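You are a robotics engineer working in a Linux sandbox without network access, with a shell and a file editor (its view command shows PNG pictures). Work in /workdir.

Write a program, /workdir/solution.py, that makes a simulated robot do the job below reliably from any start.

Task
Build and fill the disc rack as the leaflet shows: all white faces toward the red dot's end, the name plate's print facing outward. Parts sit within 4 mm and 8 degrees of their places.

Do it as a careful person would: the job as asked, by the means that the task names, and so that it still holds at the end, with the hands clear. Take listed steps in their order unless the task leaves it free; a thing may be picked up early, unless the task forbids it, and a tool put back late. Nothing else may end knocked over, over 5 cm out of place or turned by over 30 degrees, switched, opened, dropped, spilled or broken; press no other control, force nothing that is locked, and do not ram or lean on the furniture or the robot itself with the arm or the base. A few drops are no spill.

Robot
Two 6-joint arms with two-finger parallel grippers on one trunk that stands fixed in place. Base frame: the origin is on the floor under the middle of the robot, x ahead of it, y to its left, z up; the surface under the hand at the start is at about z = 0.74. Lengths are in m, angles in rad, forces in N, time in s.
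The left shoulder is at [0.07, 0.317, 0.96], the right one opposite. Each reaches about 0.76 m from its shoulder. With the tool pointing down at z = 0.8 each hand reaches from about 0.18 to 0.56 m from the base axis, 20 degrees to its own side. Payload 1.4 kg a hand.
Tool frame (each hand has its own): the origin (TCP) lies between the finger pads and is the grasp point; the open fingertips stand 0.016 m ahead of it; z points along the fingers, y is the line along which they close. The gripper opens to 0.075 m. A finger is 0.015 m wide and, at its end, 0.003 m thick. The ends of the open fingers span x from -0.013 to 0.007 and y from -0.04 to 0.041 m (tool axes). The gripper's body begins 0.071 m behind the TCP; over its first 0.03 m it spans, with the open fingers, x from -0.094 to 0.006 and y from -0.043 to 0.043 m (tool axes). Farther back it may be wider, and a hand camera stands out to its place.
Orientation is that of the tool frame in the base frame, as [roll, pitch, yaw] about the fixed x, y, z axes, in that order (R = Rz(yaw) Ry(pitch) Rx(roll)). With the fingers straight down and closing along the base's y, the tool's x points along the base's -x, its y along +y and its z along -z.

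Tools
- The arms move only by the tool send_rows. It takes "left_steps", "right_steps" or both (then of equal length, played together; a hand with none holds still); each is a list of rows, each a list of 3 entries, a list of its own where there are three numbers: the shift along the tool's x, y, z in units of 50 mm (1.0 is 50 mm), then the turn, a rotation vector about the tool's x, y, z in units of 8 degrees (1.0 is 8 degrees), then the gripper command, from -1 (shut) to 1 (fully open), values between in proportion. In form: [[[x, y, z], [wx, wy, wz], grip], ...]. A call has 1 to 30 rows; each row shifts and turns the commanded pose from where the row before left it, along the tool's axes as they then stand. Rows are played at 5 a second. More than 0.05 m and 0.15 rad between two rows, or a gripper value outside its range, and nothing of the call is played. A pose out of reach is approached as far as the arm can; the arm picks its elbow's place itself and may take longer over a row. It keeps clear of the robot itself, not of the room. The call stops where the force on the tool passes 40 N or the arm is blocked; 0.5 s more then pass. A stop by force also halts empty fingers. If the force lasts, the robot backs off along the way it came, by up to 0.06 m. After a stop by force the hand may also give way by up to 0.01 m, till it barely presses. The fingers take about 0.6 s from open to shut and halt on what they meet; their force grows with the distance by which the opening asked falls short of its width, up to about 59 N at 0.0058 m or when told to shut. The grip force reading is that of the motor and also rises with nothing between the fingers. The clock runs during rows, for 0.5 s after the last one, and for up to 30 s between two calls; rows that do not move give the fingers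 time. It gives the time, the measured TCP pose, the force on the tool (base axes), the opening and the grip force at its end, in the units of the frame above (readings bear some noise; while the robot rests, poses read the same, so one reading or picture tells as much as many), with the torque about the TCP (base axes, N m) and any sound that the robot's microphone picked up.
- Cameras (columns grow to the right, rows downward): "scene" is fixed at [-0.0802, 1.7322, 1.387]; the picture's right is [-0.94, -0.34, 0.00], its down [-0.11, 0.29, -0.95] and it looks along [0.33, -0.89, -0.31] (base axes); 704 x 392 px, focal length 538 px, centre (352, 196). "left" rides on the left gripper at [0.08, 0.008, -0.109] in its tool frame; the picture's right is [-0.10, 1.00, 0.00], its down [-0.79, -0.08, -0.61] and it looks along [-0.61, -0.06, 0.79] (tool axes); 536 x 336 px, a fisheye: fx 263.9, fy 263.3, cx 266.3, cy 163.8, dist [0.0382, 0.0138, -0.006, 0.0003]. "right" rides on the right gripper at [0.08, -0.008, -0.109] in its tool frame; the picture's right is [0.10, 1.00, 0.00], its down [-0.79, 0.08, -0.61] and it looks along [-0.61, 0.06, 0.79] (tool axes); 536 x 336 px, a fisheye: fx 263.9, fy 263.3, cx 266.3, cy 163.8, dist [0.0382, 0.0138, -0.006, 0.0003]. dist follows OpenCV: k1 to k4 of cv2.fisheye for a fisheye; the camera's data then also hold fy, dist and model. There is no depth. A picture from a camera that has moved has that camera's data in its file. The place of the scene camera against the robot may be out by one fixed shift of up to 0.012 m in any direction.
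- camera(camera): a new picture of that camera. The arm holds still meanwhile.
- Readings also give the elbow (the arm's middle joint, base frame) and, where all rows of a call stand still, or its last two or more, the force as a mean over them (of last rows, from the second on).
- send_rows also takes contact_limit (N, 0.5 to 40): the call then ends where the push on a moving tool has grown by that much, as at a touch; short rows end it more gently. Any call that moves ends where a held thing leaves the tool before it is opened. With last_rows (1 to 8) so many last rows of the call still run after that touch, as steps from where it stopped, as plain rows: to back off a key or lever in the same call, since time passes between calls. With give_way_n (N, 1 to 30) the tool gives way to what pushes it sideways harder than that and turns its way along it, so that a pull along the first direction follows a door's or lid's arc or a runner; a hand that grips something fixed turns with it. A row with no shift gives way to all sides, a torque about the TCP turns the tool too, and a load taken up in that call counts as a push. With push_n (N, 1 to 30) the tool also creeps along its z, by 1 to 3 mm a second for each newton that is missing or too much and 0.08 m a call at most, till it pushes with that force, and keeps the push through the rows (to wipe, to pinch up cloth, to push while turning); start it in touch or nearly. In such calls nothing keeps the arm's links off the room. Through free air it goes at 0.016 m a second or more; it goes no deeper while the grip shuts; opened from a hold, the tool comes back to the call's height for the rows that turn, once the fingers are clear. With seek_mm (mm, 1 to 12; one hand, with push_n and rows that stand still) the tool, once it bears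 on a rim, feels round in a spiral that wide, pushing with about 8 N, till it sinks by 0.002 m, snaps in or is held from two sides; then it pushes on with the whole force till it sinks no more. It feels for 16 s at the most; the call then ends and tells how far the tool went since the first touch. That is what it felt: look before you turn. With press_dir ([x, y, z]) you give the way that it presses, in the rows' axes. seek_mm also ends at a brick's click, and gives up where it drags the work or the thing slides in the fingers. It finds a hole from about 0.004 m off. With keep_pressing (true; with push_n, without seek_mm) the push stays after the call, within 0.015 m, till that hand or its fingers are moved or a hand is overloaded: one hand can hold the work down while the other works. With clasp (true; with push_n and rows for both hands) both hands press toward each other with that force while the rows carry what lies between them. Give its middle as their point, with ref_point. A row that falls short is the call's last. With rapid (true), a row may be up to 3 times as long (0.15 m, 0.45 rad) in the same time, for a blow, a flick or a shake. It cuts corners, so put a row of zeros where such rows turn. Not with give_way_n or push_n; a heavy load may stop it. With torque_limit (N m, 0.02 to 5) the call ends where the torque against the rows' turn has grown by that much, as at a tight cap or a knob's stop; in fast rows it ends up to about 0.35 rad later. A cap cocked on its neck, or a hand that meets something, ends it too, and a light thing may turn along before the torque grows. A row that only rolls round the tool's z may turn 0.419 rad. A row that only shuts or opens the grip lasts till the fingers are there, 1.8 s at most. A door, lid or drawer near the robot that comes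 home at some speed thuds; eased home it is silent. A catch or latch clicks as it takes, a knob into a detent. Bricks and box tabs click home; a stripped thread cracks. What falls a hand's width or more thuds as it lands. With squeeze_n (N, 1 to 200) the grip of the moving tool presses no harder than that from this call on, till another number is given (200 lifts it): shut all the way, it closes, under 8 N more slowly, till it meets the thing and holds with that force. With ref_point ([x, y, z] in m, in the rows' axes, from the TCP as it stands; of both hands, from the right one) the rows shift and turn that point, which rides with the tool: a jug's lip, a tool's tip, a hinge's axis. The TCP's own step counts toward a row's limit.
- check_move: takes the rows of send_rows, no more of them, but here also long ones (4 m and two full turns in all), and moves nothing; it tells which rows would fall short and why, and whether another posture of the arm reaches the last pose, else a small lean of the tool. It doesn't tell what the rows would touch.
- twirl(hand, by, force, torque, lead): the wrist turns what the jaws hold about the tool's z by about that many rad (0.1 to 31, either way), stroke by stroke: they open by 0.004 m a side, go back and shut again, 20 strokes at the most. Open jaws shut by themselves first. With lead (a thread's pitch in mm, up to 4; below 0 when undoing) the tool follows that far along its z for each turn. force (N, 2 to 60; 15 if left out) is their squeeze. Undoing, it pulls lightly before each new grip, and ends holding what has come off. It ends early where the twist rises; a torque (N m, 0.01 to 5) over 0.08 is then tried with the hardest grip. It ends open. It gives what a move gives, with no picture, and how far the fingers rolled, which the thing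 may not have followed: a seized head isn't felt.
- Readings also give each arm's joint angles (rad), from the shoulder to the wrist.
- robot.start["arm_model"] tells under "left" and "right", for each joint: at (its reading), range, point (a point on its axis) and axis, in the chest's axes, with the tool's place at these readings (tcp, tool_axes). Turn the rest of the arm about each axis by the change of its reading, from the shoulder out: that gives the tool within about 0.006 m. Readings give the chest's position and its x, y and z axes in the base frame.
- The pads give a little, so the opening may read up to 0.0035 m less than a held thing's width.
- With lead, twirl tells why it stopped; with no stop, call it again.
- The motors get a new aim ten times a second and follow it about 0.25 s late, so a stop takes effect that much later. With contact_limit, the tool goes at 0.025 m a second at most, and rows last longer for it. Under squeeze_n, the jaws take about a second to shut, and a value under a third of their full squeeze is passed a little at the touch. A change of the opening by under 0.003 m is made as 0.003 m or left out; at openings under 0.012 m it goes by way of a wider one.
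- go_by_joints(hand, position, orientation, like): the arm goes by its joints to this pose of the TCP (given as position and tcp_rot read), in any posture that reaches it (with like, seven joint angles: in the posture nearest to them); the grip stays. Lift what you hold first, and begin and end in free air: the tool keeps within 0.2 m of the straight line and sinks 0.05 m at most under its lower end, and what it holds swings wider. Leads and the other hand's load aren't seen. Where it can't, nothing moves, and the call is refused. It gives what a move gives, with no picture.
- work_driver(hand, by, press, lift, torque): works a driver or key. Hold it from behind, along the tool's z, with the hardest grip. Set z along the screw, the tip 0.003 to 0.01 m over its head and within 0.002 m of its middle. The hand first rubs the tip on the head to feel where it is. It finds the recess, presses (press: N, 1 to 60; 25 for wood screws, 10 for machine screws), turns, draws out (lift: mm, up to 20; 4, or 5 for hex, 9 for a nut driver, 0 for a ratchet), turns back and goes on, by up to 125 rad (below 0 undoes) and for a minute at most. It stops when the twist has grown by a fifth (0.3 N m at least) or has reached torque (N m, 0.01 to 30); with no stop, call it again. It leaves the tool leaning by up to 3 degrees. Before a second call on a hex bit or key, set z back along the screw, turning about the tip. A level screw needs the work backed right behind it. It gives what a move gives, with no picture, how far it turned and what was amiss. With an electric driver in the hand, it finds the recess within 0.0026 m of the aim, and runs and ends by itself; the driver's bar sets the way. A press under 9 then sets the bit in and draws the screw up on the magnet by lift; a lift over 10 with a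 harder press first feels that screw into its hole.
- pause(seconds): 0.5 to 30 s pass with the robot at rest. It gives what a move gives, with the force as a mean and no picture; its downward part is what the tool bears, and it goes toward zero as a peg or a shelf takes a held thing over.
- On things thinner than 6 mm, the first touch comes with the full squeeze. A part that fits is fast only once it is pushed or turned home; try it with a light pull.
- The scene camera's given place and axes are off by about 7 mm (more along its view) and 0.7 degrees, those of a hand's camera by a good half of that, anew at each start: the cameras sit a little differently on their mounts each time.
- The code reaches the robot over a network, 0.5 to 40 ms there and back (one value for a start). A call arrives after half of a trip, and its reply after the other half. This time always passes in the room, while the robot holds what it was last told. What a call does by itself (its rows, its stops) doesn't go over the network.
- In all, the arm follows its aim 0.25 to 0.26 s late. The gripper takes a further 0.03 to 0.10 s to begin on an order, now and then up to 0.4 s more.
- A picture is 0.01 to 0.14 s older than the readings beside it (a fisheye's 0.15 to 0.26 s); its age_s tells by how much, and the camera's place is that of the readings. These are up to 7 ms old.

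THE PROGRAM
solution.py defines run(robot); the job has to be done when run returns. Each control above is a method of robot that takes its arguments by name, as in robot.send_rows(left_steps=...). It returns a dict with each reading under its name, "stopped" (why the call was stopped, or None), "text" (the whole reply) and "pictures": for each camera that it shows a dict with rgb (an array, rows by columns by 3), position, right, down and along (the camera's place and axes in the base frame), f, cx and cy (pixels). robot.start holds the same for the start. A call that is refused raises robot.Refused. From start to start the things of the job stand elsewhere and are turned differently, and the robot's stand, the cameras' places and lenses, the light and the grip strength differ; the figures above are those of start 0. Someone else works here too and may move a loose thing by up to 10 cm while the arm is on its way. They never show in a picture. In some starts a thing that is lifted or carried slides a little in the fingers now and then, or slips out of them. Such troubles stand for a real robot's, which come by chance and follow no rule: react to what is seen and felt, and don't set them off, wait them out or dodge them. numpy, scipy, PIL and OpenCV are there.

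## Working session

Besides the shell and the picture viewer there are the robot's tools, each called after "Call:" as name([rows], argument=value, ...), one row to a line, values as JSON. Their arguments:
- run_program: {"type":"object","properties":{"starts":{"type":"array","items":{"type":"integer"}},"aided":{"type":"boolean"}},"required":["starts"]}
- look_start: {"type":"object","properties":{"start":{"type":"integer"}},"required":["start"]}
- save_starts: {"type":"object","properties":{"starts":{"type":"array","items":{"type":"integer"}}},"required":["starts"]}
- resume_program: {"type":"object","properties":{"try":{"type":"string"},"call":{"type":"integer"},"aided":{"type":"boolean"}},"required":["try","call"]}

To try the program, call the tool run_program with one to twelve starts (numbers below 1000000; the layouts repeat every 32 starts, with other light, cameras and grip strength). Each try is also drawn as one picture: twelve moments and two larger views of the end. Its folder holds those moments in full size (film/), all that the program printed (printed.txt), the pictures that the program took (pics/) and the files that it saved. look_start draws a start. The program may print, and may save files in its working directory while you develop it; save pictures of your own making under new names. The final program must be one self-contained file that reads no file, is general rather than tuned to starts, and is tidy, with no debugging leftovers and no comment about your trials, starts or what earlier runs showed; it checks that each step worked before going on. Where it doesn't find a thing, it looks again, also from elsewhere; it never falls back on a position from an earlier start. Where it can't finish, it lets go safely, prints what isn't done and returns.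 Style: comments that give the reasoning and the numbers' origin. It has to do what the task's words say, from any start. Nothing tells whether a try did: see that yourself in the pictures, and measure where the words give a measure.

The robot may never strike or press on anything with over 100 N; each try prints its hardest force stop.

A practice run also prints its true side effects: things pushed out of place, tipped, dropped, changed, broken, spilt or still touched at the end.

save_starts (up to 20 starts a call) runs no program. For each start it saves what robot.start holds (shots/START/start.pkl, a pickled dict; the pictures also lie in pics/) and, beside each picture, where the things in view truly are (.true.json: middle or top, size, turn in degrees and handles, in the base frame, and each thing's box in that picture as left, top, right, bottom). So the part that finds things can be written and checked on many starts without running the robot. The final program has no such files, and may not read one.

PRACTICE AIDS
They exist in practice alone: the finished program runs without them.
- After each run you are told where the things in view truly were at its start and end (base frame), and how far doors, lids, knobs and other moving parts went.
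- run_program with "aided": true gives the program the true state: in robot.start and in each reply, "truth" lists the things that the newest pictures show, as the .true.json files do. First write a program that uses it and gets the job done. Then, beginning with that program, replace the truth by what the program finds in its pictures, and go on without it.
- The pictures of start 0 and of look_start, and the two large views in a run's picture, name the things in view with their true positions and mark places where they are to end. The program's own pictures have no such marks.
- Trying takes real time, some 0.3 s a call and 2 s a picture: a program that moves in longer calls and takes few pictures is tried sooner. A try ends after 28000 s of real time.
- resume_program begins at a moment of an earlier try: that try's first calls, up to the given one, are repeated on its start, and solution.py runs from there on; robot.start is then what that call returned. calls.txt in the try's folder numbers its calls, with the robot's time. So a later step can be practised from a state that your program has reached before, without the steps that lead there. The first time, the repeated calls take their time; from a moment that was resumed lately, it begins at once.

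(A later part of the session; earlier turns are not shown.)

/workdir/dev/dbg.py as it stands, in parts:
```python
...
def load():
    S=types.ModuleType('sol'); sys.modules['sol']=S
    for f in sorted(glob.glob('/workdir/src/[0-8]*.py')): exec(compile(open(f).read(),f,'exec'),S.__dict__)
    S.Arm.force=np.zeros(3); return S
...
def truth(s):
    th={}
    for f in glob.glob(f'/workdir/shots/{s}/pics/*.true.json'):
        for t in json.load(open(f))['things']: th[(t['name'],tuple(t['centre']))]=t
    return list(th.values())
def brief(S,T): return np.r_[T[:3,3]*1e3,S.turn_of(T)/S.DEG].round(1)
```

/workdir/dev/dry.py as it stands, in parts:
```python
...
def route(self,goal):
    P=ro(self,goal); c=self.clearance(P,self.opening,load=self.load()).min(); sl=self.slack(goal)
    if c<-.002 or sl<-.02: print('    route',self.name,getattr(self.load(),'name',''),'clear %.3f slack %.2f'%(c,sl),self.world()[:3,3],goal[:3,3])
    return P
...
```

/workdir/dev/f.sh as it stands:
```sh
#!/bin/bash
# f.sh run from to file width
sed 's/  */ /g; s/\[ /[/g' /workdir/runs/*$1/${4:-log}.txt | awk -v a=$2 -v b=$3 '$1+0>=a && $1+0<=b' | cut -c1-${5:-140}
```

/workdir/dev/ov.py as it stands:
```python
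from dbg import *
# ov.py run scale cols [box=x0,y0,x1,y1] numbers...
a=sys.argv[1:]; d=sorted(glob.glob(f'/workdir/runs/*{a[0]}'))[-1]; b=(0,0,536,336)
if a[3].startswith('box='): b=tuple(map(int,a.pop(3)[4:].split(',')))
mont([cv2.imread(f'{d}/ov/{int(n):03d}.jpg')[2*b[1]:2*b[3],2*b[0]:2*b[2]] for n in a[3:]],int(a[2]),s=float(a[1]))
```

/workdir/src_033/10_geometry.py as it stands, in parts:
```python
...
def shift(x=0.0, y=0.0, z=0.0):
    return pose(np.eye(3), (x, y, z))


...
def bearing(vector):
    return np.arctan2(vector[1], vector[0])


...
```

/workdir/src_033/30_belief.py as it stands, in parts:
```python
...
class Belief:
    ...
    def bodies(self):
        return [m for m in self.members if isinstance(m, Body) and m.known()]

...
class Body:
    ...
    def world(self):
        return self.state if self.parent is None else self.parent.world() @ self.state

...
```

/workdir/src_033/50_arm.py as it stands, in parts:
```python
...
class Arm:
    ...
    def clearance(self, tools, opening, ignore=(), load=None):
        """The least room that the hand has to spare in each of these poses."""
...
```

```bash
cd /workdir/dev; bash f.sh 036_start274 0 200 log 170; python3 ov.py 036_start274 0.5 3 3 4 5 6 7 8 9 10 11 12 13 14
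```

```text
6s c4 p3 stock 8 discs lost lef:0.90 rig:0.93 lef:0.97 pli:0.94 pli:0.78 pli:0.93 pli:0.78 hol:0.00 hol:0.00 hol:0.70 hol:0.00 rai:0.89 rai:0.89 rai:0.89 rai:0.70 lea:0.0
18s c8 p4 stock 7 discs lost rig:0.93 pli:0.91 pli:0.94 hol:0.81 rai:0.93 lea:0.00 lea:0.00 lea:0.00 lea:0.00 lea:0.00 lea:0.00 lea:0.00 lea:0.00 lea:0.00 lea:0.00 lea:0.
26s c11 p5 stock 6 discs lost rig:0.98 pli:0.90 pli:0.96 hol:0.00 rai:0.87 lea:0.00 lea:0.00 lea:0.99 lea:0.00 lea:0.00 lea:0.00 lea:0.82 lea:0.95 dis:0.84 dis:1.00 dis:1
36s c15 p6 stock 6 discs lost lef:0.98 pli:0.89 pli:0.00 hol:0.00 rai:0.86 dis:0.00 dis:0.92 dis:0.00 dis:0.94 dis:0.00 dis:0.00
44s c19 p7 stock 6 discs lost rig:0.98 pli:0.79 pli:0.85 hol:0.75 rai:0.80 dis:0.00 dis:0.00 dis:0.00 dis:0.00 dis:0.00 dis:0.00 dis:0.00 dis:0.00
52s c23 p8 stock 6 discs lost lef:0.98 pli:0.78 pli:0.00 hol:0.78 rai:0.00 dis:0.00 dis:0.00 dis:0.00 dis:0.00
58s c27 p9 stock 4 discs lost rig:0.89 pli:0.84 pli:0.94 hol:0.83 rai:0.80 dis:0.88 dis:0.00 dis:1.00 dis:0.00 dis:0.86 dis:0.00 dis:0.88 dis:0.00
64s c31 p10 stock 4 discs lost lef:0.97 pli:0.84 pli:0.95 hol:0.75 rai:0.92 dis:0.68 dis:0.00 dis:0.00 dis:0.00 dis:0.00 dis:0.00 dis:0.00 dis:0.00 dis:0.00 dis:0.00 dis:
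69s c34 p11 stock 3 discs lost lef:0.94 pli:0.81 pli:0.92 hol:0.73 rai:0.93 dis:0.68 dis:0.98 dis:0.70 dis:0.75 dis:0.64 dis:0.00 dis:0.73 dis:0.98 dis:0.68 dis:0.00 dis:
76s c38 p12 stock 1 discs lost rig:0.92 pli:0.81 pli:0.78 hol:0.76 rai:0.83 dis:0.85 dis:0.98 dis:1.00 dis:0.00 dis:0.97 dis:1.00 dis:1.00 dis:1.00 dis:1.00 dis:0.00 dis:
82s c41 p13 stock 1 discs lost rig:0.96 pli:0.87 pli:0.96 hol:0.79 rai:0.81 dis:0.00 dis:0.00 dis:0.00 dis:0.00 dis:0.00 dis:0.00 dis:0.00 dis:0.00 dis:0.00 dis:1.00 dis:
90s c45 p14 stock 1 discs lost lef:0.98 pli:0.62 pli:0.00 hol:0.62 rai:0.00 dis:0.00 dis:0.00 dis:0.00 dis:0.00 dis:0.00 dis:0.00 dis:0.00
94s c48 p15 stock 1 discs lost lef:0.93 pli:0.77 pli:0.72 hol:0.77 rai:0.00 dis:0.00 dis:0.00 dis:0.00 dis:0.00 dis:0.00 dis:0.00 dis:0.00 dis:0.00 dis:0.00 dis:0.00 dis:
99s c51 p16 stock 1 discs lost lef:0.70 pli:0.83 pli:0.94 hol:0.71 rai:0.91 dis:0.71 dis:1.00 dis:0.65 dis:0.65 dis:0.56 dis:0.00 dis:0.00 dis:0.60 dis:1.00 dis:0.00 dis:
107s c55 p17 stock 0 discs lost rig:0.98 pli:0.81 pli:0.99 hol:0.76 rai:0.85 dis:0.90 dis:0.97 dis:1.00 dis:1.00 dis:0.00 dis:0.00 dis:0.00 dis:0.62 dis:0.96
107s c55 p17 RELAY disc no. 1 right 0.11 
123s c58 p18 aim disc no. 1 [-0.2 2.4 2.7 0.1 0.2 -0.1] dis:0.99
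125s c60 p19 aim disc no. 1 [1.6 -1.9 2.4 0.1 0.3 0.2] dis:0.97
126s c62 p20 aim disc no. 1 [-0.1 -0.4 -0.4 -0.5 0.2 0.1] dis:1.00
138s c70 p20 RELAY disc no. 4 right 0.12 
143s c73 p21 aim disc no. 4 [0.2 0.3 1.4 -0.1 0.5 0.2] dis:0.99
145s c75 p22 aim disc no. 4 [0.3 -0.9 -0.5 -0.1 0. 0.2] dis:1.00
146s c77 p23 aim disc no. 4 [0.7 -1.5 -1.1 0.3 -0. -0.1] dis:0.99
148s c80 p24 aim disc no. 4 [-2.2 0.2 -0.2 0.1 0.1 0.1] dis:0.97
161s c88 p24 RELAY rail left 0.26 
172s c92 p25 aim rail [-2.9 0.6 -2.8 0.1 -0.5 -0. ] rai:0.92
174s c95 p26 aim rail [-4. 0.7 -5.5 0.2 -0.3 -0.2] rai:0.92
176s c98 p27 aim rail [1.1 0.2 0.3 -0.1 0.4 -0.1] rai:0.92
178s c101 p28 aim rail [-0.6 -0.2 -0.2 -0. 0. 0. ] rai:0.91
190s c109 p28 PLAN rail left 0.93 left 1.61 13 13 
194s c112 p29 aim rail [-0.1 0.7 1.7 -0.2 0.8 -0.5] rai:0.84
196s c115 p30 aim rail [2.1 -0.5 -0.7 0. 0.4 -0. ] rai:0.87
199s c118 p31 aim rail [0.5 -1.8 -0.4 0.3 0. 0.1] rai:0.88
200s c120 p32 aim rail [0.4 -0.6 0. 0.3 0. 0.2] rai:0.88
```

View /workdir/runs/036_start274/film.png

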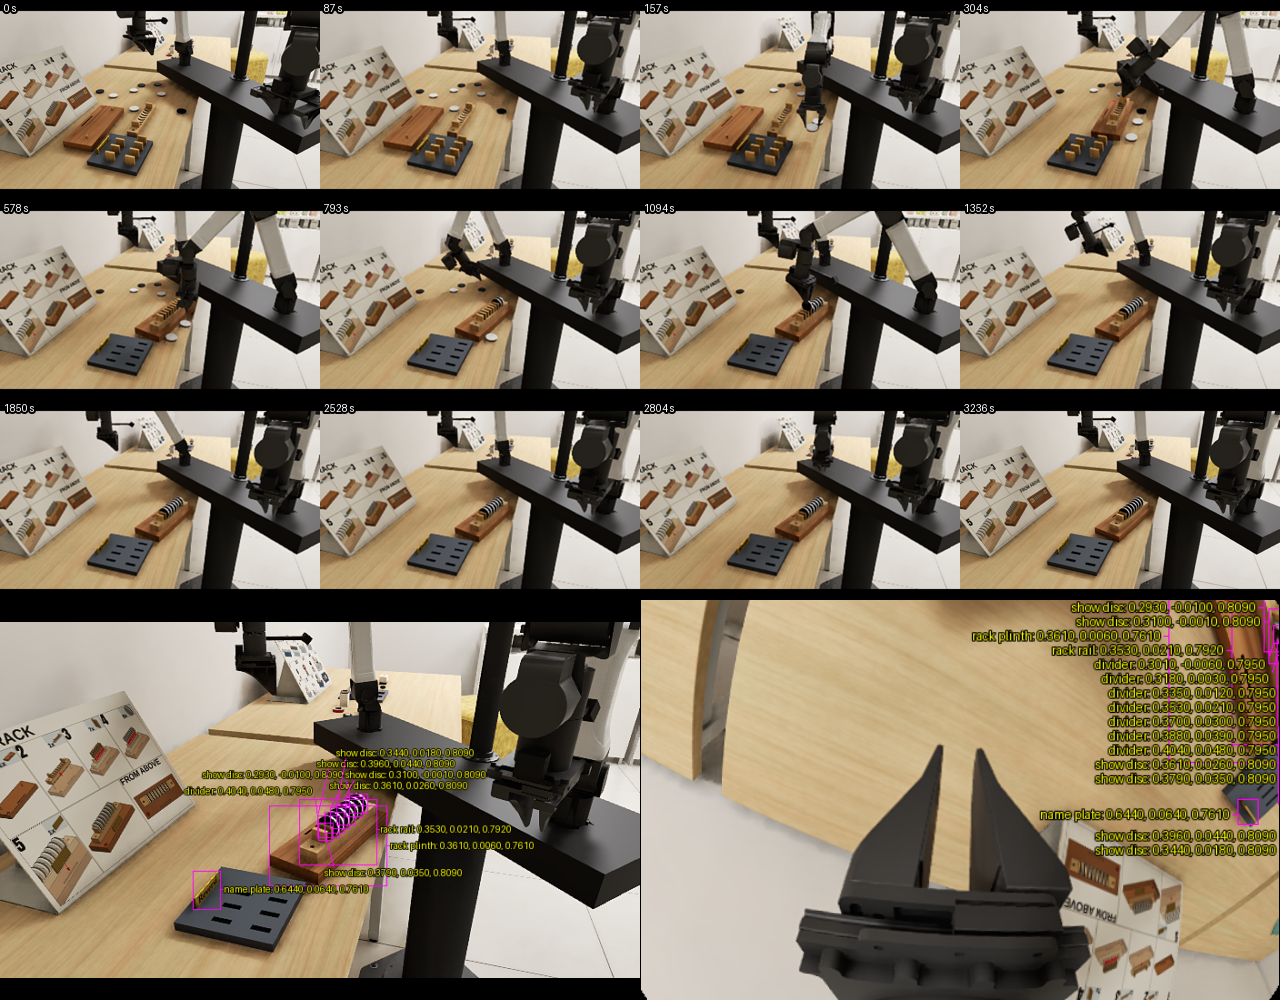

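```bash
cd /workdir/dev; bash f.sh 036_start274 530 840 log 200 | grep -vE " (A|B|C|R) disc" | head -70; python3 ov.py 036_start274 0.4 3 144 145 146 147 148 149 182 183 184 185 186 187
```

```text
531s c426 p142 B divider no. 7 [0.38 -0.05 -8.69] [0.08 0.03 -0.02] [-3.9 2.1 -0.1] pli:0.78 div:0.65
533s c428 p143 C divider no. 7 [0.11 -0.5 -17.21] [0.41 -0.24 -0.01] [1.1 0.9 1.5] pli:0.75 div:0.64
537s c432 p144 SEATED divider no. 7 0.59 True pli:0.77 pli:0.00
537s c432 p144 PLAN disc no. 2 right 0.22 left 0.17 11 1 
547s c436 p145 SETBACK the disc no. 2 is not where it was dis:0.00 dis:0.00
552s c440 p146 GONE plinth rig:0.93 pli:0.00 pli:0.00
552s c440 p146 stock 1 discs lost pli:0.84 pli:0.00 hol:0.73 dis:0.00 dis:0.00 dis:0.00 dis:0.00 dis:0.00 dis:0.00 dis:0.00 dis:0.00 dis:0.00 dis:0.00 dis:0.00 dis:0.00 dis:0.00 dis:0.00 dis:0.00 dis:
558s c443 p147 stock 1 discs lost rig:0.90 pli:0.86 pli:0.87 hol:1.00 dis:0.00 dis:0.00 dis:0.00 dis:0.00 dis:0.00 dis:0.00 dis:0.00 dis:0.00 dis:0.00 dis:0.67 dis:0.00 dis:0.00 dis:0.00 dis:0.00 dis:
558s c443 p147 DRAG disc no. 1 [0.32 0.04] 
578s c448 p148 SETBACK the disc no. 1 is not where it was dis:0.00 dis:0.00
593s c454 p149 stock 1 discs lost rig:0.96 pli:0.81 pli:0.82 hol:0.71 dis:0.00 dis:0.00 dis:0.00 dis:0.00 dis:0.00 dis:0.00 dis:0.00 dis:0.00 dis:0.00 dis:0.00 dis:0.00 dis:0.00 dis:0.00 dis:0.00 dis:
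597s c457 p150 stock 1 discs lost rig:0.92 pli:0.86 pli:0.87 hol:0.00 dis:0.00 dis:0.00 dis:0.00 dis:0.00 dis:0.00 dis:0.00 dis:0.00 dis:0.00 dis:0.00 dis:0.67 dis:0.00 dis:0.00 dis:0.00 dis:0.00 dis:
597s c457 p150 PLAN disc no. 1 left 0.28 right 0.33 6 0 
608s c461 p151 aim disc no. 1 [0.7 -0.3 2.2 0.2 0.2 0.2] dis:0.97
609s c463 p152 aim disc no. 1 [0.1 0.1 1.1 -0. 0.1 -0.5] dis:1.00
610s c465 p153 aim disc no. 1 [-0.9 0.8 -0.6 -0.2 0.1 -0.3] dis:0.94
618s c471 p154 given [1. -0.2 0.5 -0.1 -0.5 0. ] dis:0.95
623s c474 p155 aim disc no. 1 [0.8 2.6 1.7 -0.7 0.3 -0.1] dis:0.97
626s c477 p156 aim disc no. 1 [-0.4 -0.8 -1.1 0. -0.2 -0.1] dis:0.99
628s c480 p157 aim disc no. 1 [0.1 2.8 0.9 -0.3 0.1 -0.4] dis:0.88
629s c482 p158 aim disc no. 1 [1. -0.2 0.3 -0.1 0.3 -0.1] dis:1.00
644s c489 p159 aim rail [2.1 -1.1 -1.6 0.8 -0. 0.3] pli:0.79 pli:0.00 dis:0.91
647s c492 p160 aim rail [-2.1 0.3 -0.8 0.3 -0.1 0. ] pli:0.82 dis:0.98
648s c494 p161 aim rail [-1.2 0.1 -0.9 0.4 -0.2 0.1] pli:0.82 dis:0.96
657s c502 p164 SEATED disc no. 1 0.9 True pli:0.80
661s c505 p165 stock 1 discs lost rig:0.95 pli:0.78 pli:0.80 hol:0.71 dis:0.00 dis:0.00 dis:0.00 dis:0.00 dis:0.00 dis:0.00 dis:0.90 dis:0.00 dis:0.00 dis:0.00 dis:0.00 dis:0.00 dis:0.67 dis:0.00 dis:
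665s c508 p166 stock 1 discs lost rig:0.92 pli:0.86 pli:0.88 hol:1.00 dis:0.00 dis:0.00 dis:0.00 dis:0.00 dis:0.00 dis:0.00 dis:1.00 dis:0.00 dis:0.63 dis:0.00 dis:0.00 dis:0.00 dis:0.00 dis:0.00 dis:
665s c508 p166 PLAN disc no. 5 right 0.33 left 0.18 5 1 
673s c511 p167 aim disc no. 5 [0.6 0.6 -0.3 0.1 0.4 0. ] dis:0.88
674s c513 p168 aim disc no. 5 [0.5 2.4 -0.4 -0.3 0.6 0.3] dis:0.90
676s c515 p169 aim disc no. 5 [-0.1 0.9 -1.3 0. 0.3 0.3] dis:0.87
683s c521 p170 given [1. 0.2 0.6 0. 0. -0. ] dis:0.96
687s c524 p171 aim disc no. 5 [-0.1 -1.1 1.1 0.3 0. 0.5] dis:0.96
690s c527 p172 aim disc no. 5 [-0.2 1.7 0.1 -0.5 0.2 -0. ] dis:0.97
691s c529 p173 aim disc no. 5 [0.8 -1.4 2.6 -0.1 0.3 -0.1] dis:0.94
693s c532 p174 aim disc no. 5 [1. -1.2 -1.2 0.3 0.1 0.2] dis:0.99
694s c534 p175 aim disc no. 5 [-0.4 -0.8 -1. 0.1 -0.3 0.1] dis:0.97
708s c541 p176 aim rail [1.3 2. -4. 0.1 0.1 0.6] pli:0.85 dis:0.95
710s c544 p177 aim rail [-0.6 -0.3 0.3 0.2 -0.3 -0.4] pli:0.86 dis:0.96
719s c552 p180 SEATED disc no. 5 0.98 True pli:0.86
727s c556 p181 stock 1 discs lost rig:0.94 pli:0.79 pli:0.81 hol:0.68 dis:0.00 dis:0.00 dis:0.00 dis:0.00 dis:0.00 dis:0.81 dis:0.96 dis:0.00 dis:0.00 dis:0.00 dis:0.00 dis:0.00 dis:0.00 dis:0.00 dis:
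732s c559 p182 stock 1 discs lost rig:0.89 pli:0.85 pli:0.86 hol:1.00 dis:0.00 dis:0.00 dis:0.00 dis:0.00 dis:0.00 dis:0.88 dis:1.00 dis:0.68 dis:0.00 dis:0.00 dis:0.00 dis:0.00 dis:0.00 dis:0.00 dis:
732s c559 p182 DRAG disc no. 6 [0.2 -0.36] 
743s c562 p183 aim disc no. 6 [-0.2 -2.6 2.6 0.1 -0.4 0.1] dis:1.00
744s c564 p184 aim disc no. 6 [-0.3 -0.3 0.1 0.1 0.2 -0.3] dis:1.00
748s c565 p184 dragged [0.5 0.87 0. ] [-0.56 -0.1 -0.82] [-14.94 37.72 110.23 67. 14.89 70. ] 0.35 [0.2 -1. 0.7] 
753s c569 p185 stock 1 discs lost rig:0.87 pli:0.82 pli:0.81 hol:0.88 dis:0.00 dis:0.00 dis:1.00 dis:0.00 dis:0.00 dis:0.00 dis:0.00 dis:0.00 dis:0.00 dis:0.00 dis:0.00 dis:0.00 dis:0.00 dis:0.00 dis:
758s c572 p186 stock 1 discs lost rig:0.91 pli:0.88 pli:0.85 hol:0.91 dis:1.00 dis:1.00 dis:0.00 dis:1.00 dis:0.00 dis:0.68 dis:0.90 dis:0.00 dis:0.00 dis:0.00 dis:0.00 dis:0.00 dis:0.00 dis:1.00 dis:
758s c572 p186 DRAG disc no. 2 [0.22 -0.32] 
768s c575 p187 aim disc no. 2 [-0.1 -2.1 2. 0.5 0.1 0. ] dis:1.00
770s c577 p188 aim disc no. 2 [-1.3 0.5 -0.7 -0.3 -0. 0.1] dis:1.00
773s c578 p188 dragged [0.26 0.97 0. ] [-0.52 -0.24 -0.82] [-0.44 39.75 107.02 68.24 15.06 70.5 ] 0.35 [-2.5 -0.2 1.1] 
778s c582 p189 stock 1 discs lost rig:0.87 pli:0.83 pli:0.81 hol:0.89 dis:0.00 dis:0.00 dis:1.00 dis:0.00 dis:0.00 dis:0.00 dis:0.00 dis:0.00 dis:0.00 dis:0.00 dis:0.00 dis:0.00 dis:0.00 dis:0.00 dis:
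783s c585 p190 stock 1 discs lost rig:0.93 pli:0.89 pli:0.87 hol:0.93 dis:1.00 dis:1.00 dis:0.00 dis:1.00 dis:0.00 dis:0.68 dis:0.82 dis:0.00 dis:0.00 dis:0.00 dis:0.00 dis:0.00 dis:0.00 dis:1.00 dis:
783s c585 p190 DRAG disc no. 2 [0.21 -0.28] 
793s c588 p191 aim disc no. 2 [0. -1.2 1.1 0.4 -0. -0.2] dis:1.00
794s c590 p192 aim disc no. 2 [0.5 -0.1 0.7 -0.1 0. -0.2] dis:1.00
798s c591 p192 dragged [0.5 0.87 0. ] [-0.56 -0.1 -0.82] [1.39 39.94 106.8 70.59 6.04 84.3 ] 0.35 [-3.3 -2.3 2.8] 
804s c595 p193 stock 1 discs lost rig:0.87 pli:0.83 pli:0.80 hol:0.86 dis:0.00 dis:0.00 dis:1.00 dis:0.00 dis:0.00 dis:0.00 dis:0.00 dis:0.00 dis:0.00 dis:0.00 dis:0.00 dis:0.00 dis:0.00 dis:0.00 dis:
808s c598 p194 stock 1 discs lost rig:0.92 pli:0.86 pli:0.83 hol:0.92 dis:1.00 dis:1.00 dis:0.00 dis:1.00 dis:0.00 dis:0.00 dis:0.85 dis:0.00 dis:0.00 dis:0.00 dis:0.00 dis:0.00 dis:0.71 dis:1.00 dis:
808s c598 p194 DRAG disc no. 2 [0.22 -0.24] 
818s c601 p195 aim disc no. 2 [-0.2 -0.9 1.4 0.2 -0. -0.2] dis:1.00
820s c603 p196 aim disc no. 2 [0. -1.8 -0. 0.1 -0.1 -0.3] dis:1.00
823s c604 p196 dragged [0.5 0.87 0. ] [-0.47 -0.33 -0.82] [17.62 43.02 99.66 74.51 10.68 76.55] 0.22 [-3.1 -1.6 2.4] 
829s c608 p197 stock 1 discs lost rig:0.86 pli:0.81 pli:0.79 hol:0.88 dis:0.00 dis:0.00 dis:1.00 dis:0.00 dis:0.00 dis:0.00 dis:0.00 dis:0.00 dis:0.00 dis:0.00 dis:0.00 dis:0.00 dis:0.00 dis:0.00 dis:
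833s c611 p198 stock 1 discs lost rig:0.92 pli:0.87 pli:0.84 hol:0.93 dis:1.00 dis:1.00 dis:0.00 dis:1.00 dis:0.00 dis:0.64 dis:0.80 dis:0.00 dis:0.00 dis:0.00 dis:0.00 dis:0.00 dis:0.00 dis:0.97 dis:
833s c611 p198 PLAN disc no. 2 right 0.34 left 0.19 12 1 
```

View /workdir/v/m.png

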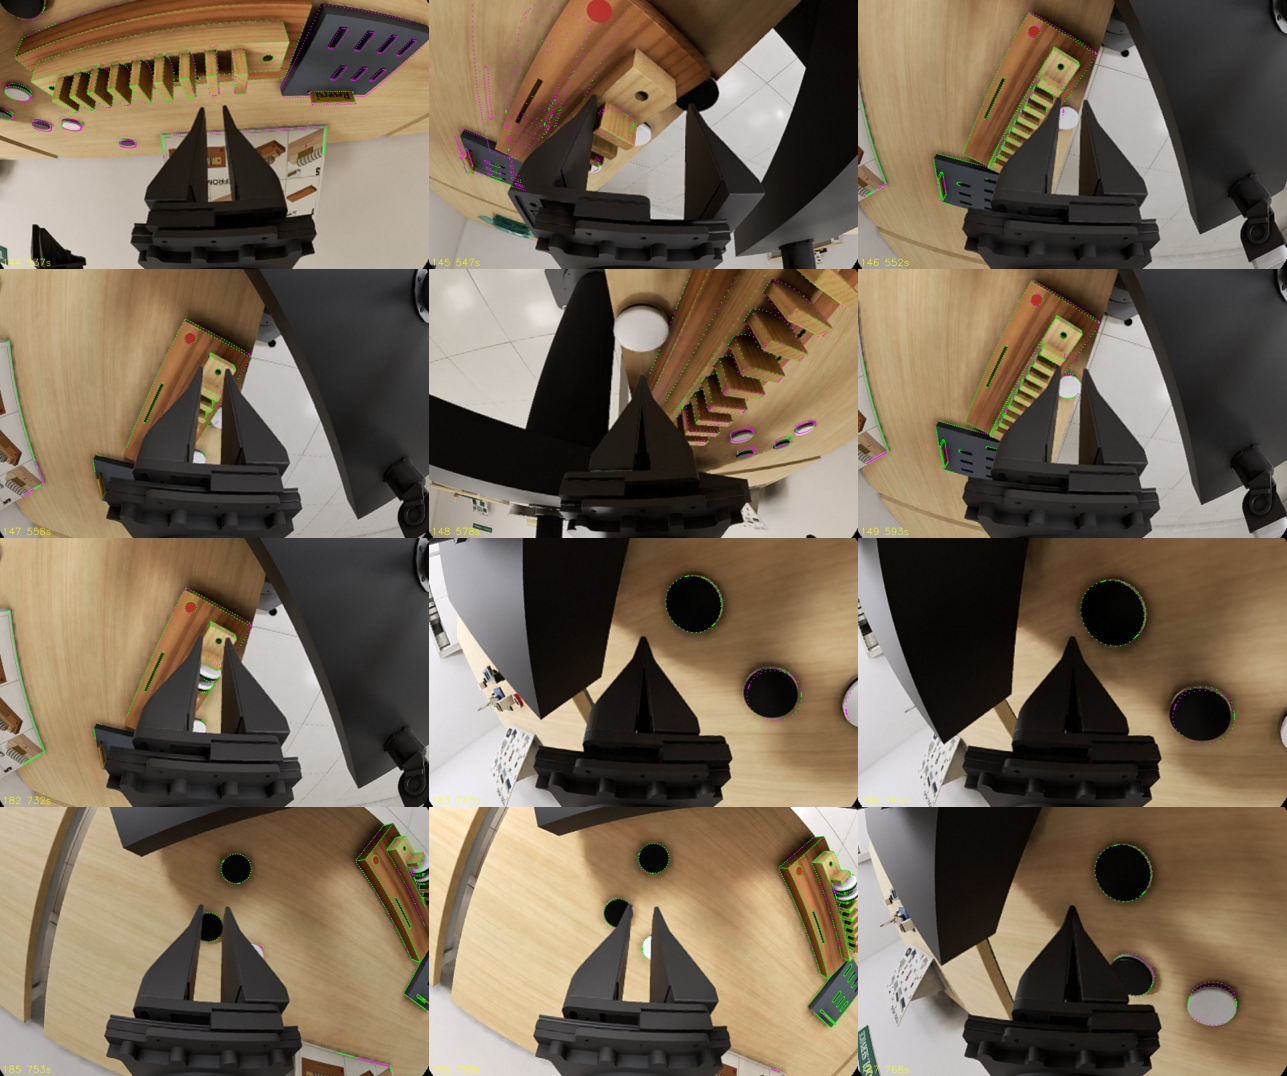

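```bash
cd /workdir/dev; bash f.sh 036_start274 530 556 moves 200; cat at.py; cat dbg.py; grep -n "" ../runs/036_start274/calls.txt | sed -n 428,440p | cut -c1-200; ls ../runs/036_start274/film
```

```text
531.4 c425 left 10 {} [420.5 31.8 826.1] [-35.8 27.8 97. 20.9 4. 6.9] [-3.9 2.1 -0.1] 7.0
533.2 c427 left 4 {} [419.3 31.1 817.8] [-36. 28.9 97.5 19.6 3.9 6.9] [1.1 0.9 1.5] 7.0
534.7 c429 left 2 {} [419.3 31.2 817.7] [-36. 28.9 97.6 19.5 3.9 6.9] [-0.2 0.9 1.6] 12.9
535.9 c430 left 3 {} [419.4 30. 848.8] [-36.1 25.2 94.9 25.8 4. 6.9] [-0.4 0.8 -3.4] 12.9
536.6 c431 left 1 {} [419.4 30. 848.8] [-36.2 25.2 94.9 25.7 3.9 6.9] [0. -0.6 -1.7] 12.9
542.3 c433 left 15 {} [300.5 403.5 977.7] [22.6 7.5 83.4 89.4 -0.3 3. ] [-1.4 -0.4 -2.7] 12.9
545.9 c434 right 15 {} [278.3 -50.7 806.5] [52.8 23.8 103.4 42.1 4. -15.6] [3.8 -4.8 8.3] 65.0
547.0 c435 right 3 {} [270.9 -35.2 804.9] [52. 24.1 102.9 40.9 -3. -15.5] [3.8 -9.3 12.8] 65.0
548.6 c437 right 3 {} [252.3 -29.4 840. ] [50.6 17.9 102.7 46.3 -12.2 -16.3] [1.9 1.7 -2.5] 64.4
551.4 c438 right 11 {} [247.3 -34.4 942.1] [54.3 28.5 65.3 93.2 -0.6 1.4] [-2.4 -4.6 -1.2] 15.1
552.3 c439 right 2 {} [248.4 -33.7 942.4] [54.2 28.8 64.8 93.4 -0.6 1.4] [-2.4 -4.2 -1. ] 15.1
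import glob,re,collections,numpy as np,sys
D=collections.defaultdict(list); A=collections.defaultdict(list)
for d in sorted(glob.glob('/workdir/runs/0*/log.txt')):
    if int(d[14:17])<int(sys.argv[1]): continue
    cur=None
    for l in open(d):
        m=re.search(r'PLAN divider no. \d (\w+) (\S+) (\w+) (\S+) (\d+) (\d+)',l)
        if m and cur is None: cur=[-25+5*(int(m[6])%16),0]; prev=''
        if cur and ' A divider' in l and ' A divider' not in prev: cur[1]+=1
        if cur and 'SEATED' in l: D[cur[0]//10*10].append(cur[1]); cur=None
        prev=l
for k in sorted(D): v=np.array(D[k]); print(k,len(v),'first %.2f mean %.2f'%((v==1).mean(),v.mean()),sorted(v.tolist())[-8:])
"""development helpers: load src parts, overlays"""
import glob, pickle, json, types, sys, os, time
os.environ.setdefault('OMP_NUM_THREADS','1')
import numpy as np, cv2
np.set_printoptions(precision=3,suppress=True,linewidth=170)
def load():
    S=types.ModuleType('sol'); sys.modules['sol']=S
    for f in sorted(glob.glob('/workdir/src/[0-8]*.py')): exec(compile(open(f).read(),f,'exec'),S.__dict__)
    S.Arm.force=np.zeros(3); return S
def overlay(view,bodies=None,s=2,text=''):
    im=cv2.resize(view.picture['rgb'][:,:,::-1],None,fx=s,fy=s,interpolation=cv2.INTER_CUBIC).copy()
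    for b in bodies or [b for b in view.belief.bodies() if type(b.shape).__name__ not in('Shape','Hand','Shelf')]:
        m=view.samples([b])
        if not len(m.pixels): continue
        o,c=view.nearest_edges(m,2)
        for u,w,r in zip(m.pixels,c,o): cv2.circle(im,tuple(((u+.5)*s*16-8).astype(int)),int(6*s),(0,255,0) if w>0 and abs(r)<1 else (255,0,255),-1,cv2.LINE_AA,4)
    cv2.putText(im,text,(5,im.shape[0]-8),0,.4*s,(0,255,255),1,cv2.LINE_AA)
    return im
def mont(ims,n,f='/workdir/v/m.png',s=1):
    ims=[cv2.resize(i,None,fx=s,fy=s,interpolation=cv2.INTER_AREA) for i in ims]
    while len(ims)%n: ims.append(ims[0]*0)
    cv2.imwrite(f,np.vstack([np.hstack(ims[i:i+n]) for i in range(0,len(ims),n)]))
def truth(s):
    th={}
    for f in glob.glob(f'/workdir/shots/{s}/pics/*.true.json'):
        for t in json.load(open(f))['things']: th[(t['name'],tuple(t['centre']))]=t
    return list(th.values())
def brief(S,T): return np.r_[T[:3,3]*1e3,S.turn_of(T)/S.DEG].round(1)
428:428 533.3 s camera
429:429 534.7 s send_rows
430:430 535.9 s send_rows
431:431 536.6 s send_rows
432:432 536.6 s camera
433:433 542.3 s send_rows
434:434 545.9 s send_rows
435:435 547.0 s send_rows
436:436 547.1 s camera
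437:437 548.6 s send_rows
438:438 551.4 s send_rows
439:439 552.3 s send_rows
440:440 552.3 s camera
00_0s.png
01_87s.png
02_157s.png
03_304s.png
04_578s.png
05_793s.png
06_1094s.png
07_1352s.png
08_1850s.png
09_2528s.png
10_2804s.png
11_3236s.png
```

```bash
cd /workdir/dev; cat > bel.py <<'E'
from dbg import *
S=load()
d=sorted(glob.glob(f'/workdir/runs/*{sys.argv[1]}'))[-1]
for n in sys.argv[2:]:
    arm,pic=pickle.load(open(f'{d}/ov/{int(n):03d}.pkl','rb'))
    print('pic',n,arm.name,brief(S,arm.world()))
    for b in arm.belief.bodies():
        if b.parent is None and b.name!='shelf':
            w=b.world(); print('  ',b.name,(w[:3,3]*1e3).round(), round(S.bearing(w[:2,0])/S.DEG) if not b.name.startswith('disc') else '',end=';')
    print()
E
python3 bel.py 036_start274 17 57 59 64 144 145 147 150; python3 ov.py 036_start274 0.6 2 57 58 63 145
```

```text
pic 17 right [ 413.5 -244.1  943.4   12.6 -174.7    0.6]
   plinth [622. -82. 740.] 46;   holder [595. 114. 740.] -136;   leaflet [ 712. -162.  740.] -137;   rail [442. -40. 740.] 44;   disc no. 1 [ 433. -152.  745.] ;   disc no. 2 [258. -27. 745.] ;   disc no. 3 [ 351. -343.  745.] ;   disc no. 4 [ 468. -331.  745.] ;   disc no. 5 [ 243. -231.  745.] ;   disc no. 6 [ 196. -359.  745.] ;   disc no. 7 [ 284. -389.  745.] ;
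pic 57 left [610.  -70.2 790.3  49.2 121.  -24.4]
   plinth [624. -83. 740.] 46;   holder [596. 112. 740.] -136;   leaflet [ 713. -163.  740.] -137;   disc no. 1 [320.  41. 746.] ;   disc no. 2 [259. -28. 745.] ;   disc no. 3 [ 351. -344.  745.] ;   disc no. 4 [402. 122. 745.] ;   disc no. 5 [ 244. -232.  745.] ;   disc no. 6 [ 196. -360.  745.] ;   disc no. 7 [ 285. -390.  745.] ;   disc no. 8 [ 513. -416.  745.] ;
pic 59 left [381.4 -16.5 839.3  48.8 121.6 -24.1]
   plinth [395. -30. 740.] 46;   holder [597. 112. 740.] -136;   leaflet [ 713. -164.  740.] -138;   disc no. 1 [320.  41. 746.] ;   disc no. 2 [259. -28. 745.] ;   disc no. 3 [ 351. -344.  745.] ;   disc no. 4 [402. 122. 745.] ;   disc no. 5 [ 244. -232.  745.] ;   disc no. 6 [ 196. -360.  745.] ;   disc no. 7 [ 285. -390.  745.] ;   disc no. 8 [ 513. -417.  745.] ;
pic 64 left [591.6 191.9 837.2  58.4 139.8 -16.3]
   plinth [395. -27. 740.] 47;   holder [597. 112. 740.] -136;   leaflet [ 713. -164.  740.] -137;   disc no. 1 [320.  41. 746.] ;   disc no. 2 [259. -28. 745.] ;   disc no. 3 [ 352. -344.  745.] ;   disc no. 4 [402. 122. 745.] ;   disc no. 5 [ 244. -232.  745.] ;   disc no. 6 [ 196. -360.  745.] ;   disc no. 7 [ 285. -390.  745.] ;   disc no. 8 [ 513. -417.  745.] ;
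pic 144 left [417.3  31.4 849.3  54.7 136.5 -16.7]
   plinth [394. -26. 740.] 47;   holder [598. 112. 740.] -136;   leaflet [ 713. -164.  740.] -137;   disc no. 1 [320.  41. 746.] ;   disc no. 2 [259. -28. 745.] ;   disc no. 3 [ 352. -344.  745.] ;   disc no. 4 [402. 122. 745.] ;   disc no. 5 [ 244. -232.  745.] ;   disc no. 6 [ 196. -360.  745.] ;   disc no. 7 [ 285. -390.  745.] ;   disc no. 8 [ 513. -417.  745.] ;
pic 145 right [264.9 -30.7 809.  -95.  137.2  10.8]
   plinth [394. -26. 740.] 47;   holder [598. 112. 740.] -136;   leaflet [ 713. -164.  740.] -137;   disc no. 1 [320.  41. 746.] ;   disc no. 2 [259. -28. 745.] ;   disc no. 3 [ 352. -344.  745.] ;   disc no. 4 [402. 122. 745.] ;   disc no. 5 [ 244. -232.  745.] ;   disc no. 6 [ 196. -360.  745.] ;   disc no. 7 [ 285. -390.  745.] ;   disc no. 8 [ 513. -417.  745.] ;
pic 147 right [ 243.   -65.9  935.9   73.1 -154.1    6.4]
   plinth [359.   5. 740.] 27;   holder [596. 111. 740.] -137;   leaflet [ 714. -164.  740.] -137;   disc no. 1 [320.  41. 746.] ;   disc no. 3 [ 352. -344.  745.] ;   disc no. 4 [402. 122. 745.] ;   disc no. 5 [ 245. -232.  745.] ;   disc no. 6 [ 196. -360.  745.] ;   disc no. 7 [ 285. -390.  745.] ;   disc no. 8 [ 513. -417.  745.] ;
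pic 150 right [ 243.6  -66.4  934.7   72.9 -154.6    6.6]
   plinth [358.   4. 740.] 27;   holder [594. 110. 740.] -136;   leaflet [ 713. -164.  740.] -137;   disc no. 1 [305.  62. 745.] ;   disc no. 3 [ 351. -344.  745.] ;   disc no. 4 [402. 122. 745.] ;   disc no. 5 [ 244. -233.  745.] ;   disc no. 6 [ 196. -360.  745.] ;   disc no. 7 [ 285. -390.  745.] ;   disc no. 8 [ 513. -417.  745.] ;
```

View /workdir/v/m.png

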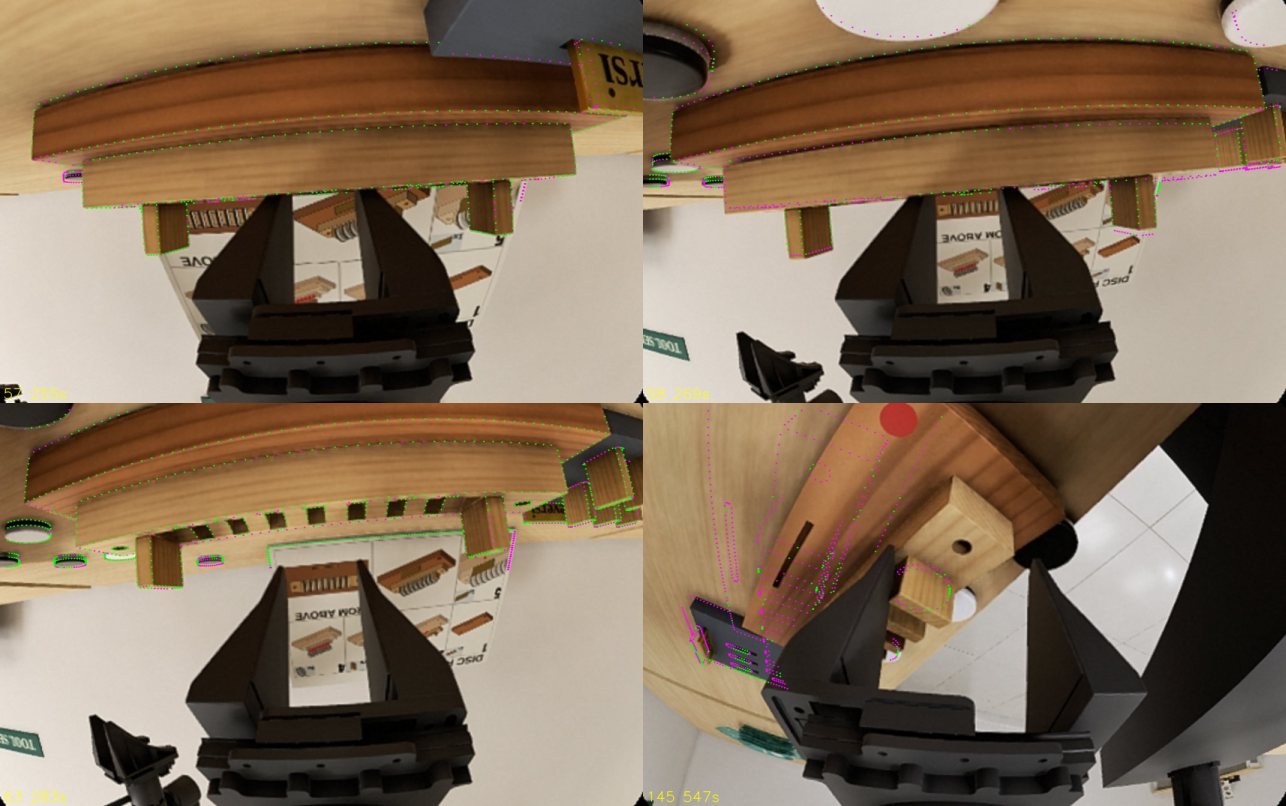

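```bash
cd /workdir/dev; cat > rt.py <<'E'
from dbg import *
S=load(); S.NOTE=lambda *a:None
d=sorted(glob.glob(f'/workdir/runs/*036_start274'))[-1]
arm,pic=pickle.load(open(f'{d}/ov/144.pkl','rb'))
job=arm.belief.job; r=job.right; l=job.left
l.joints=np.array([22.6,7.5,83.4,89.4,-0.3,3.])*S.DEG
disc=job.discs[1]
picks=[p for p in job.picks(disc) if p.arm is r]
p=[p for p in picks if disc.grips.index(p.grip)==11][0]
goal=S.shift(z=.05)@p.frame@p.grip.tool
r.asked_opening=p.grip.opening
print(brief(S,r.world()),brief(S,goal))
poses=r.route(goal)
for q,c in zip(poses,r.clearance(poses,.064)): print(brief(S,q),round(c*1e3,1))
print([round(r.clearance([S.shift(z=z)@p.frame@p.grip.tool],.064,[disc])[0]*1e3,1) for z in np.arange(0,.13,.01)])
E
python3 rt.py
```

```text
[ 301.3 -403.9  982.7   31.6  176.6   -0.3] [258.7 -29.6 808.3 -95.9 137.   12.6]
[ 317.8 -382.5  969.5   21.5  177.1   -0. ] 30.0
[ 331.9 -358.8  956.2   11.5  177.     0.4] 30.0
[ 343.3 -333.1  943.1    1.6  176.4    0.9] 30.0
[ 351.8 -305.8  930.    -8.3  175.2    1.5] 30.0
[ 357.2 -277.2  916.9  -18.   173.5    2.2] 30.0
[ 359.4 -247.7  904.1  -27.6  171.3    3. ] 30.0
[ 358.2 -217.8  891.3  -37.   168.6    3.9] 30.0
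[ 353.6 -187.9  878.7  -46.1  165.4    4.9] 30.0
[ 345.6 -158.3  866.4  -55.1  161.8    6. ] 30.0
[ 334.2 -129.5  854.2  -63.8  157.7    7.2] 25.0
[ 319.7 -101.8  842.3  -72.3  153.1    8.4] 18.4
[302.1 -75.8 830.6 -80.5 148.1   9.8] 3.5
[281.7 -51.6 819.3 -88.4 142.8  11.2] -1.5
[258.7 -29.6 808.3 -95.9 137.   12.6] -1.2
[np.float64(-1.9), np.float64(-1.2), np.float64(-1.2), np.float64(-1.2), np.float64(-1.2), np.float64(-1.2), np.float64(-1.2), np.float64(0.9), np.float64(3.0), np.float64(7.1), np.float64(12.4), np.float64(17.2), np.float64(17.2)]
```

```bash
cd /workdir/dev; python3 - <<'E'
from dbg import *
for s in (18,):
    for t in truth(s): print(t['name'],t['centre'],t.get('size'),t.get('turn_deg',t.get('yaw_deg')),[k for k in t])
E
cat dry.py; cat dv.sh
```

```text
rack plinth [0.625, -0.082, 0.761] [0.28, 0.11, 0.042] None ['name', 'centre', 'size', 'yaw', 'tilt', 'foot_top_z', 'box']
rack rail [0.445, -0.042, 0.764] [0.236, 0.04, 0.048] None ['name', 'centre', 'size', 'yaw', 'tilt', 'foot_top_z', 'box']
divider [0.6, 0.188, 0.767] [0.008, 0.03, 0.042] None ['name', 'centre', 'size', 'yaw', 'tilt', 'foot_top_z']
divider [0.574, 0.163, 0.767] [0.008, 0.03, 0.042] None ['name', 'centre', 'size', 'yaw', 'tilt', 'foot_top_z', 'box']
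divider [0.548, 0.138, 0.767] [0.008, 0.03, 0.042] None ['name', 'centre', 'size', 'yaw', 'tilt', 'foot_top_z', 'box']
divider [0.522, 0.113, 0.767] [0.008, 0.03, 0.042] None ['name', 'centre', 'size', 'yaw', 'tilt', 'foot_top_z', 'box']
divider [0.646, 0.14, 0.767] [0.008, 0.03, 0.042] None ['name', 'centre', 'size', 'yaw', 'tilt', 'foot_top_z']
divider [0.62, 0.115, 0.767] [0.008, 0.03, 0.042] None ['name', 'centre', 'size', 'yaw', 'tilt', 'foot_top_z', 'box']
divider [0.594, 0.09, 0.767] [0.008, 0.03, 0.042] None ['name', 'centre', 'size', 'yaw', 'tilt', 'foot_top_z', 'box']
name plate [0.644, 0.064, 0.761] [0.08, 0.004, 0.03] None ['name', 'centre', 'size', 'yaw', 'tilt', 'foot_top_z', 'box']
show disc [0.286, -0.388, 0.745] [0.044, 0.044, 0.01] None ['name', 'centre', 'size', 'yaw', 'tilt', 'foot_top_z', 'box']
show disc [0.247, -0.232, 0.745] [0.044, 0.044, 0.01] None ['name', 'centre', 'size', 'yaw', 'tilt', 'foot_top_z', 'box']
show disc [0.261, -0.029, 0.745] [0.044, 0.044, 0.01] None ['name', 'centre', 'size', 'yaw', 'tilt', 'foot_top_z', 'box']
show disc [0.436, -0.153, 0.745] [0.044, 0.044, 0.01] None ['name', 'centre', 'size', 'yaw', 'tilt', 'foot_top_z', 'box']
show disc [0.354, -0.343, 0.745] [0.044, 0.044, 0.01] None ['name', 'centre', 'size', 'yaw', 'tilt', 'foot_top_z', 'box']
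show disc [0.514, -0.416, 0.745] [0.044, 0.044, 0.01] None ['name', 'centre', 'size', 'yaw', 'tilt', 'foot_top_z', 'box']
"""kinematic dry run of the job on saved layouts: perfect arms, no pictures"""
from dbg import *
import traceback
S=load(); from sol import *
V='-v' in sys.argv
KD=pickle.load(open('/workdir/dev/discs.pkl','rb'))
LF={18:(.712,-.155,-136),4:(.741,.248,-89),6:(.65,.17,-89),7:(.65,.175,-87),8:(.62,.14,-92),9:(.553,.247,-82),10:(.629,.188,-97),11:(.732,.287,-89),13:(.758,.069,-94),17:(.64,.06,-88),20:(.731,.177,-84),3:(.691,.252,-88)}
LF.update({int(k.split('start')[1])%32:(v[0]/1e3,v[1]/1e3,v[2]) for k,v in pickle.load(open('/workdir/dev/leaf.pkl','rb')).items()})
LAST=[0]
S.NOTE=lambda *a:(LAST.__setitem__(0,a) or V and a[0]=='dragged' or V and a[0]=='PLAN' or a[0] in('DRAG','RELAY','PULL') or a[0]=='PLAN' and (max(a[3],a[5])>1.5 or a[4]=='right')) and print('   ',*[brief(S,x) if getattr(x,'shape',0)==(4,4) else np.round(x,2) if not isinstance(x,str) else x for x in a])
class Rob:
    Refused=ValueError
    def __init__(s,d):
        s.start=d; s.d=dict(d); s.T={h:pose(Rotation.from_euler('xyz',d[h+'_tcp_rot']).as_matrix(),d[h+'_position']) for h in('left','right')}; s.w={'left':0,'right':0}; s.t=0; s.n=0; s.worst={}
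    def camera(s,camera): s.n+=1; return dict(pictures={camera:{'x':1}})
    def send_rows(s,**k):
        for h in s.T:
            rows=k.get(h+'_steps',[]); assert len(rows)<=30
            for p,w,g in rows:
                assert np.isfinite([p,w]).all() and length(p)<=1 and length(w)*8*DEG<=.15 and -1<=g<=1
                s.T[h]=s.T[h]@shift(*np.array(p)*.05)@turn(np.array(w)*8*DEG); s.t+=.2
                o=(g+1)/2*.075; s.w[h]*=o<s.w[h]; s.d[h+'_opening']=max(o,s.w[h])
            s.d[h+'_position']=s.T[h][:3,3]; s.d[h+'_tcp_rot']=Rotation.from_matrix(s.T[h][:3,:3]).as_euler('xyz')
        s.t+=.5; return dict(s.d,stopped=None)
class FV(View):
    def __init__(s,camera,picture): s.camera=camera; s.belief=camera.belief; s.picture=PIC; s.size=np.array([536,336])
    def fit(s,*a,**k): return .9
    support=fit
    def sees(s,p): return s.shows(p[None,:3,3]+.01*Z,.5)[0]
    def sightings(s,shape):
        if shape is not Disc: return [p for n,p in W.items() if n==type(shape).__name__.lower() and s.sees(p)]
        return [p for p in W['discs'] if s.sees(p) and s.belief.gaps(p[None,:3,3]+.005*Z,[])[0]>0]
    def recognise(s,b,places,sockets=()):
        if places and V: print('     found',b.name,places[0][:2,3])
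        if places: b.put(None,places[0]@(Disc.stances[int(places[0][0,3]*1e3)%2] if 'disc' in b.name else shift())); return .9
    def chart(s): s.belief.bare|=s.shows(BENCH,.55)
    def ink(s,p): return 1,1
    def confirms(s,p): return True
S.View=FV
if os.environ.get("FAST"):
    _in=Job.install
    def install(self,parts,parent,seats,depth):
        if parts is not self.discs: return _in(self,parts,parent,seats,depth)
        W["discs"]=[]
        for p,s in zip(parts,seats): p.put(parent,s); self.to_do.remove(p)
    Job.install=install
co=Job.close_on
def close_on(self,arm,part,guise,grip):
    arm.robot.w[arm.name]=grip.width-.001; p=part.world()[:2,3]
    if part in self.discs and part.parent is None: W['discs']=[d for d in W['discs'] if length(d[:2,3]-p)>.02]
    return co(self,arm,part,guise,grip)
Job.close_on=close_on
dr=Job.rake
def drag(self,disc):
    p=disc.world()[:2,3]; dr(self,disc); q=p+.06*LAST[0][1][:2]
    if disc is self.plate: W['holder']=shift(*.5*(q-p))@W['holder']; return
    W['discs']=[d for d in W['discs'] if length(d[:2,3]-p)>.02]+[shift(*(p+.65*(q-p)),.74)]
Job.rake=drag
ro=Arm.route
def route(self,goal):
    P=ro(self,goal); c=self.clearance(P,self.opening,load=self.load()).min(); sl=self.slack(goal)
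    if c<-.002 or sl<-.02: print('    route',self.name,getattr(self.load(),'name',''),'clear %.3f slack %.2f'%(c,sl),self.world()[:3,3],goal[:3,3])
    return P
Arm.route=route
for s in [int(a) for a in sys.argv[1:] if a!='-v'] or range(32):
    seed=s; s=s%32
    d=pickle.load(open(f'/workdir/shots/{s}/start.pkl','rb')); tr=truth(s); PIC=d['pictures']['left']
    th=lambda n:[shift(*t['centre'][:2],.74)@turn(Z*t['yaw']*DEG) for t in tr if t['name']==n]
    W=dict(plinth=th('rack plinth')[0],rail=th('rack rail')[0],holder=th('name plate')[0]@shift(y=-.0675),discs=th('show disc'),leaflet=shift(*LF[s][:2],.74)@turn(Z*LF[s][2]*DEG) if s in LF else shift(.75,.25,.74)@turn(-Z*1.57))
    rng=np.random.default_rng(s)
    if s in KD: W['discs']=[shift(*p,.74) for p in KD[s]]
    while len(W['discs'])<8:
        p=shift(rng.uniform(.25,.6),rng.uniform(-.35,-.2),.74)
        if min(length(p[:2,3]-q[:2,3]) for q in W['discs'])>.08: W['discs'].append(p)
    if seed>=32:
        rng=np.random.default_rng(seed); c=W['plinth'][:3,3]*(1,1,0)
        for _ in range(500):
            G=shift(rng.uniform(.42,.66),rng.uniform(.08,.31))@turn(Z*rng.uniform(-8,8)*DEG+Z*44*DEG*(s==18))@shift(*-c)
            if seed>=1000: G=shift(rng.uniform(.52,.64),rng.uniform(-.12,.05))@turn(Z*(rng.uniform(-46,-25)+44*(s==18))*DEG)@shift(*-c)
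            P=[(G@p)[:2,3] for p in W['discs']+[W['rail'],W['holder']@shift(y=.0675)]]
            if all(p[0]>.18 and min(length(p-(.06,.3)),length(p-(.06,-.3)))<.71 for p in P) and length(P[-1]-(.06,.3))<.64 and P[-2][0]>.22: break
        W={k:[G@p for p in v] if k=='discs' else G@v for k,v in W.items()}
        if rng.random()<.5: W['plinth']=W['plinth']@turn(Z*np.pi)
        print('  ',*[f"{k} {W[k][0,3]:.2f},{W[k][1,3]:.2f},{bearing(W[k][:,0])/DEG:.0f}" for k in('plinth','rail','holder')])
    s=seed
    r=Rob(d); t=time.time()
    try: S.run(r); e=''
    except Setback as x: e=str(x)
    except Exception: e=traceback.format_exc()[-500:]
    print(s,'%.0fs %d pictures, cpu %.0f'%(r.t,r.n,time.time()-t),e)
#!/bin/bash
# compact divider/plate plans of dry runs
for s in "$@"; do echo $s; done | xargs -P2 -I{} sh -c 'python3 dry.py -v {} > /tmp/dry_{}.txt 2>&1'
python3 - "$@" <<'P'
import sys,re
for s in sys.argv[1:]:
    o=[]
    for l in open(f'/tmp/dry_{s}.txt'):
        m=re.search(r'PLAN (divider no. \d|name plate) (\w)\w+ (\S+) (\w)\w+ (\S+) (\d+) (\d+)',l)
        if m and m[1][0]=='d': o.append(f'{m[2]}{m[4] if m[4]!=m[2] else ""}{-25+5*(int(m[7])%13) if int(m[7])<26 else 40+5*((int(m[7])-26)%3)}({float(m[3]):.1f})')
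        elif m: o.append(f'P:{m[2]}{m[4]}{m[7]}({m[3]},{m[5]})')
        elif re.search('(RELAY|DRAG) (div|name)|Trying|Giving|Error|route',l): o.append('['+' '.join(l.split())[:42]+']')
    print(s,*o[:14])
P
```

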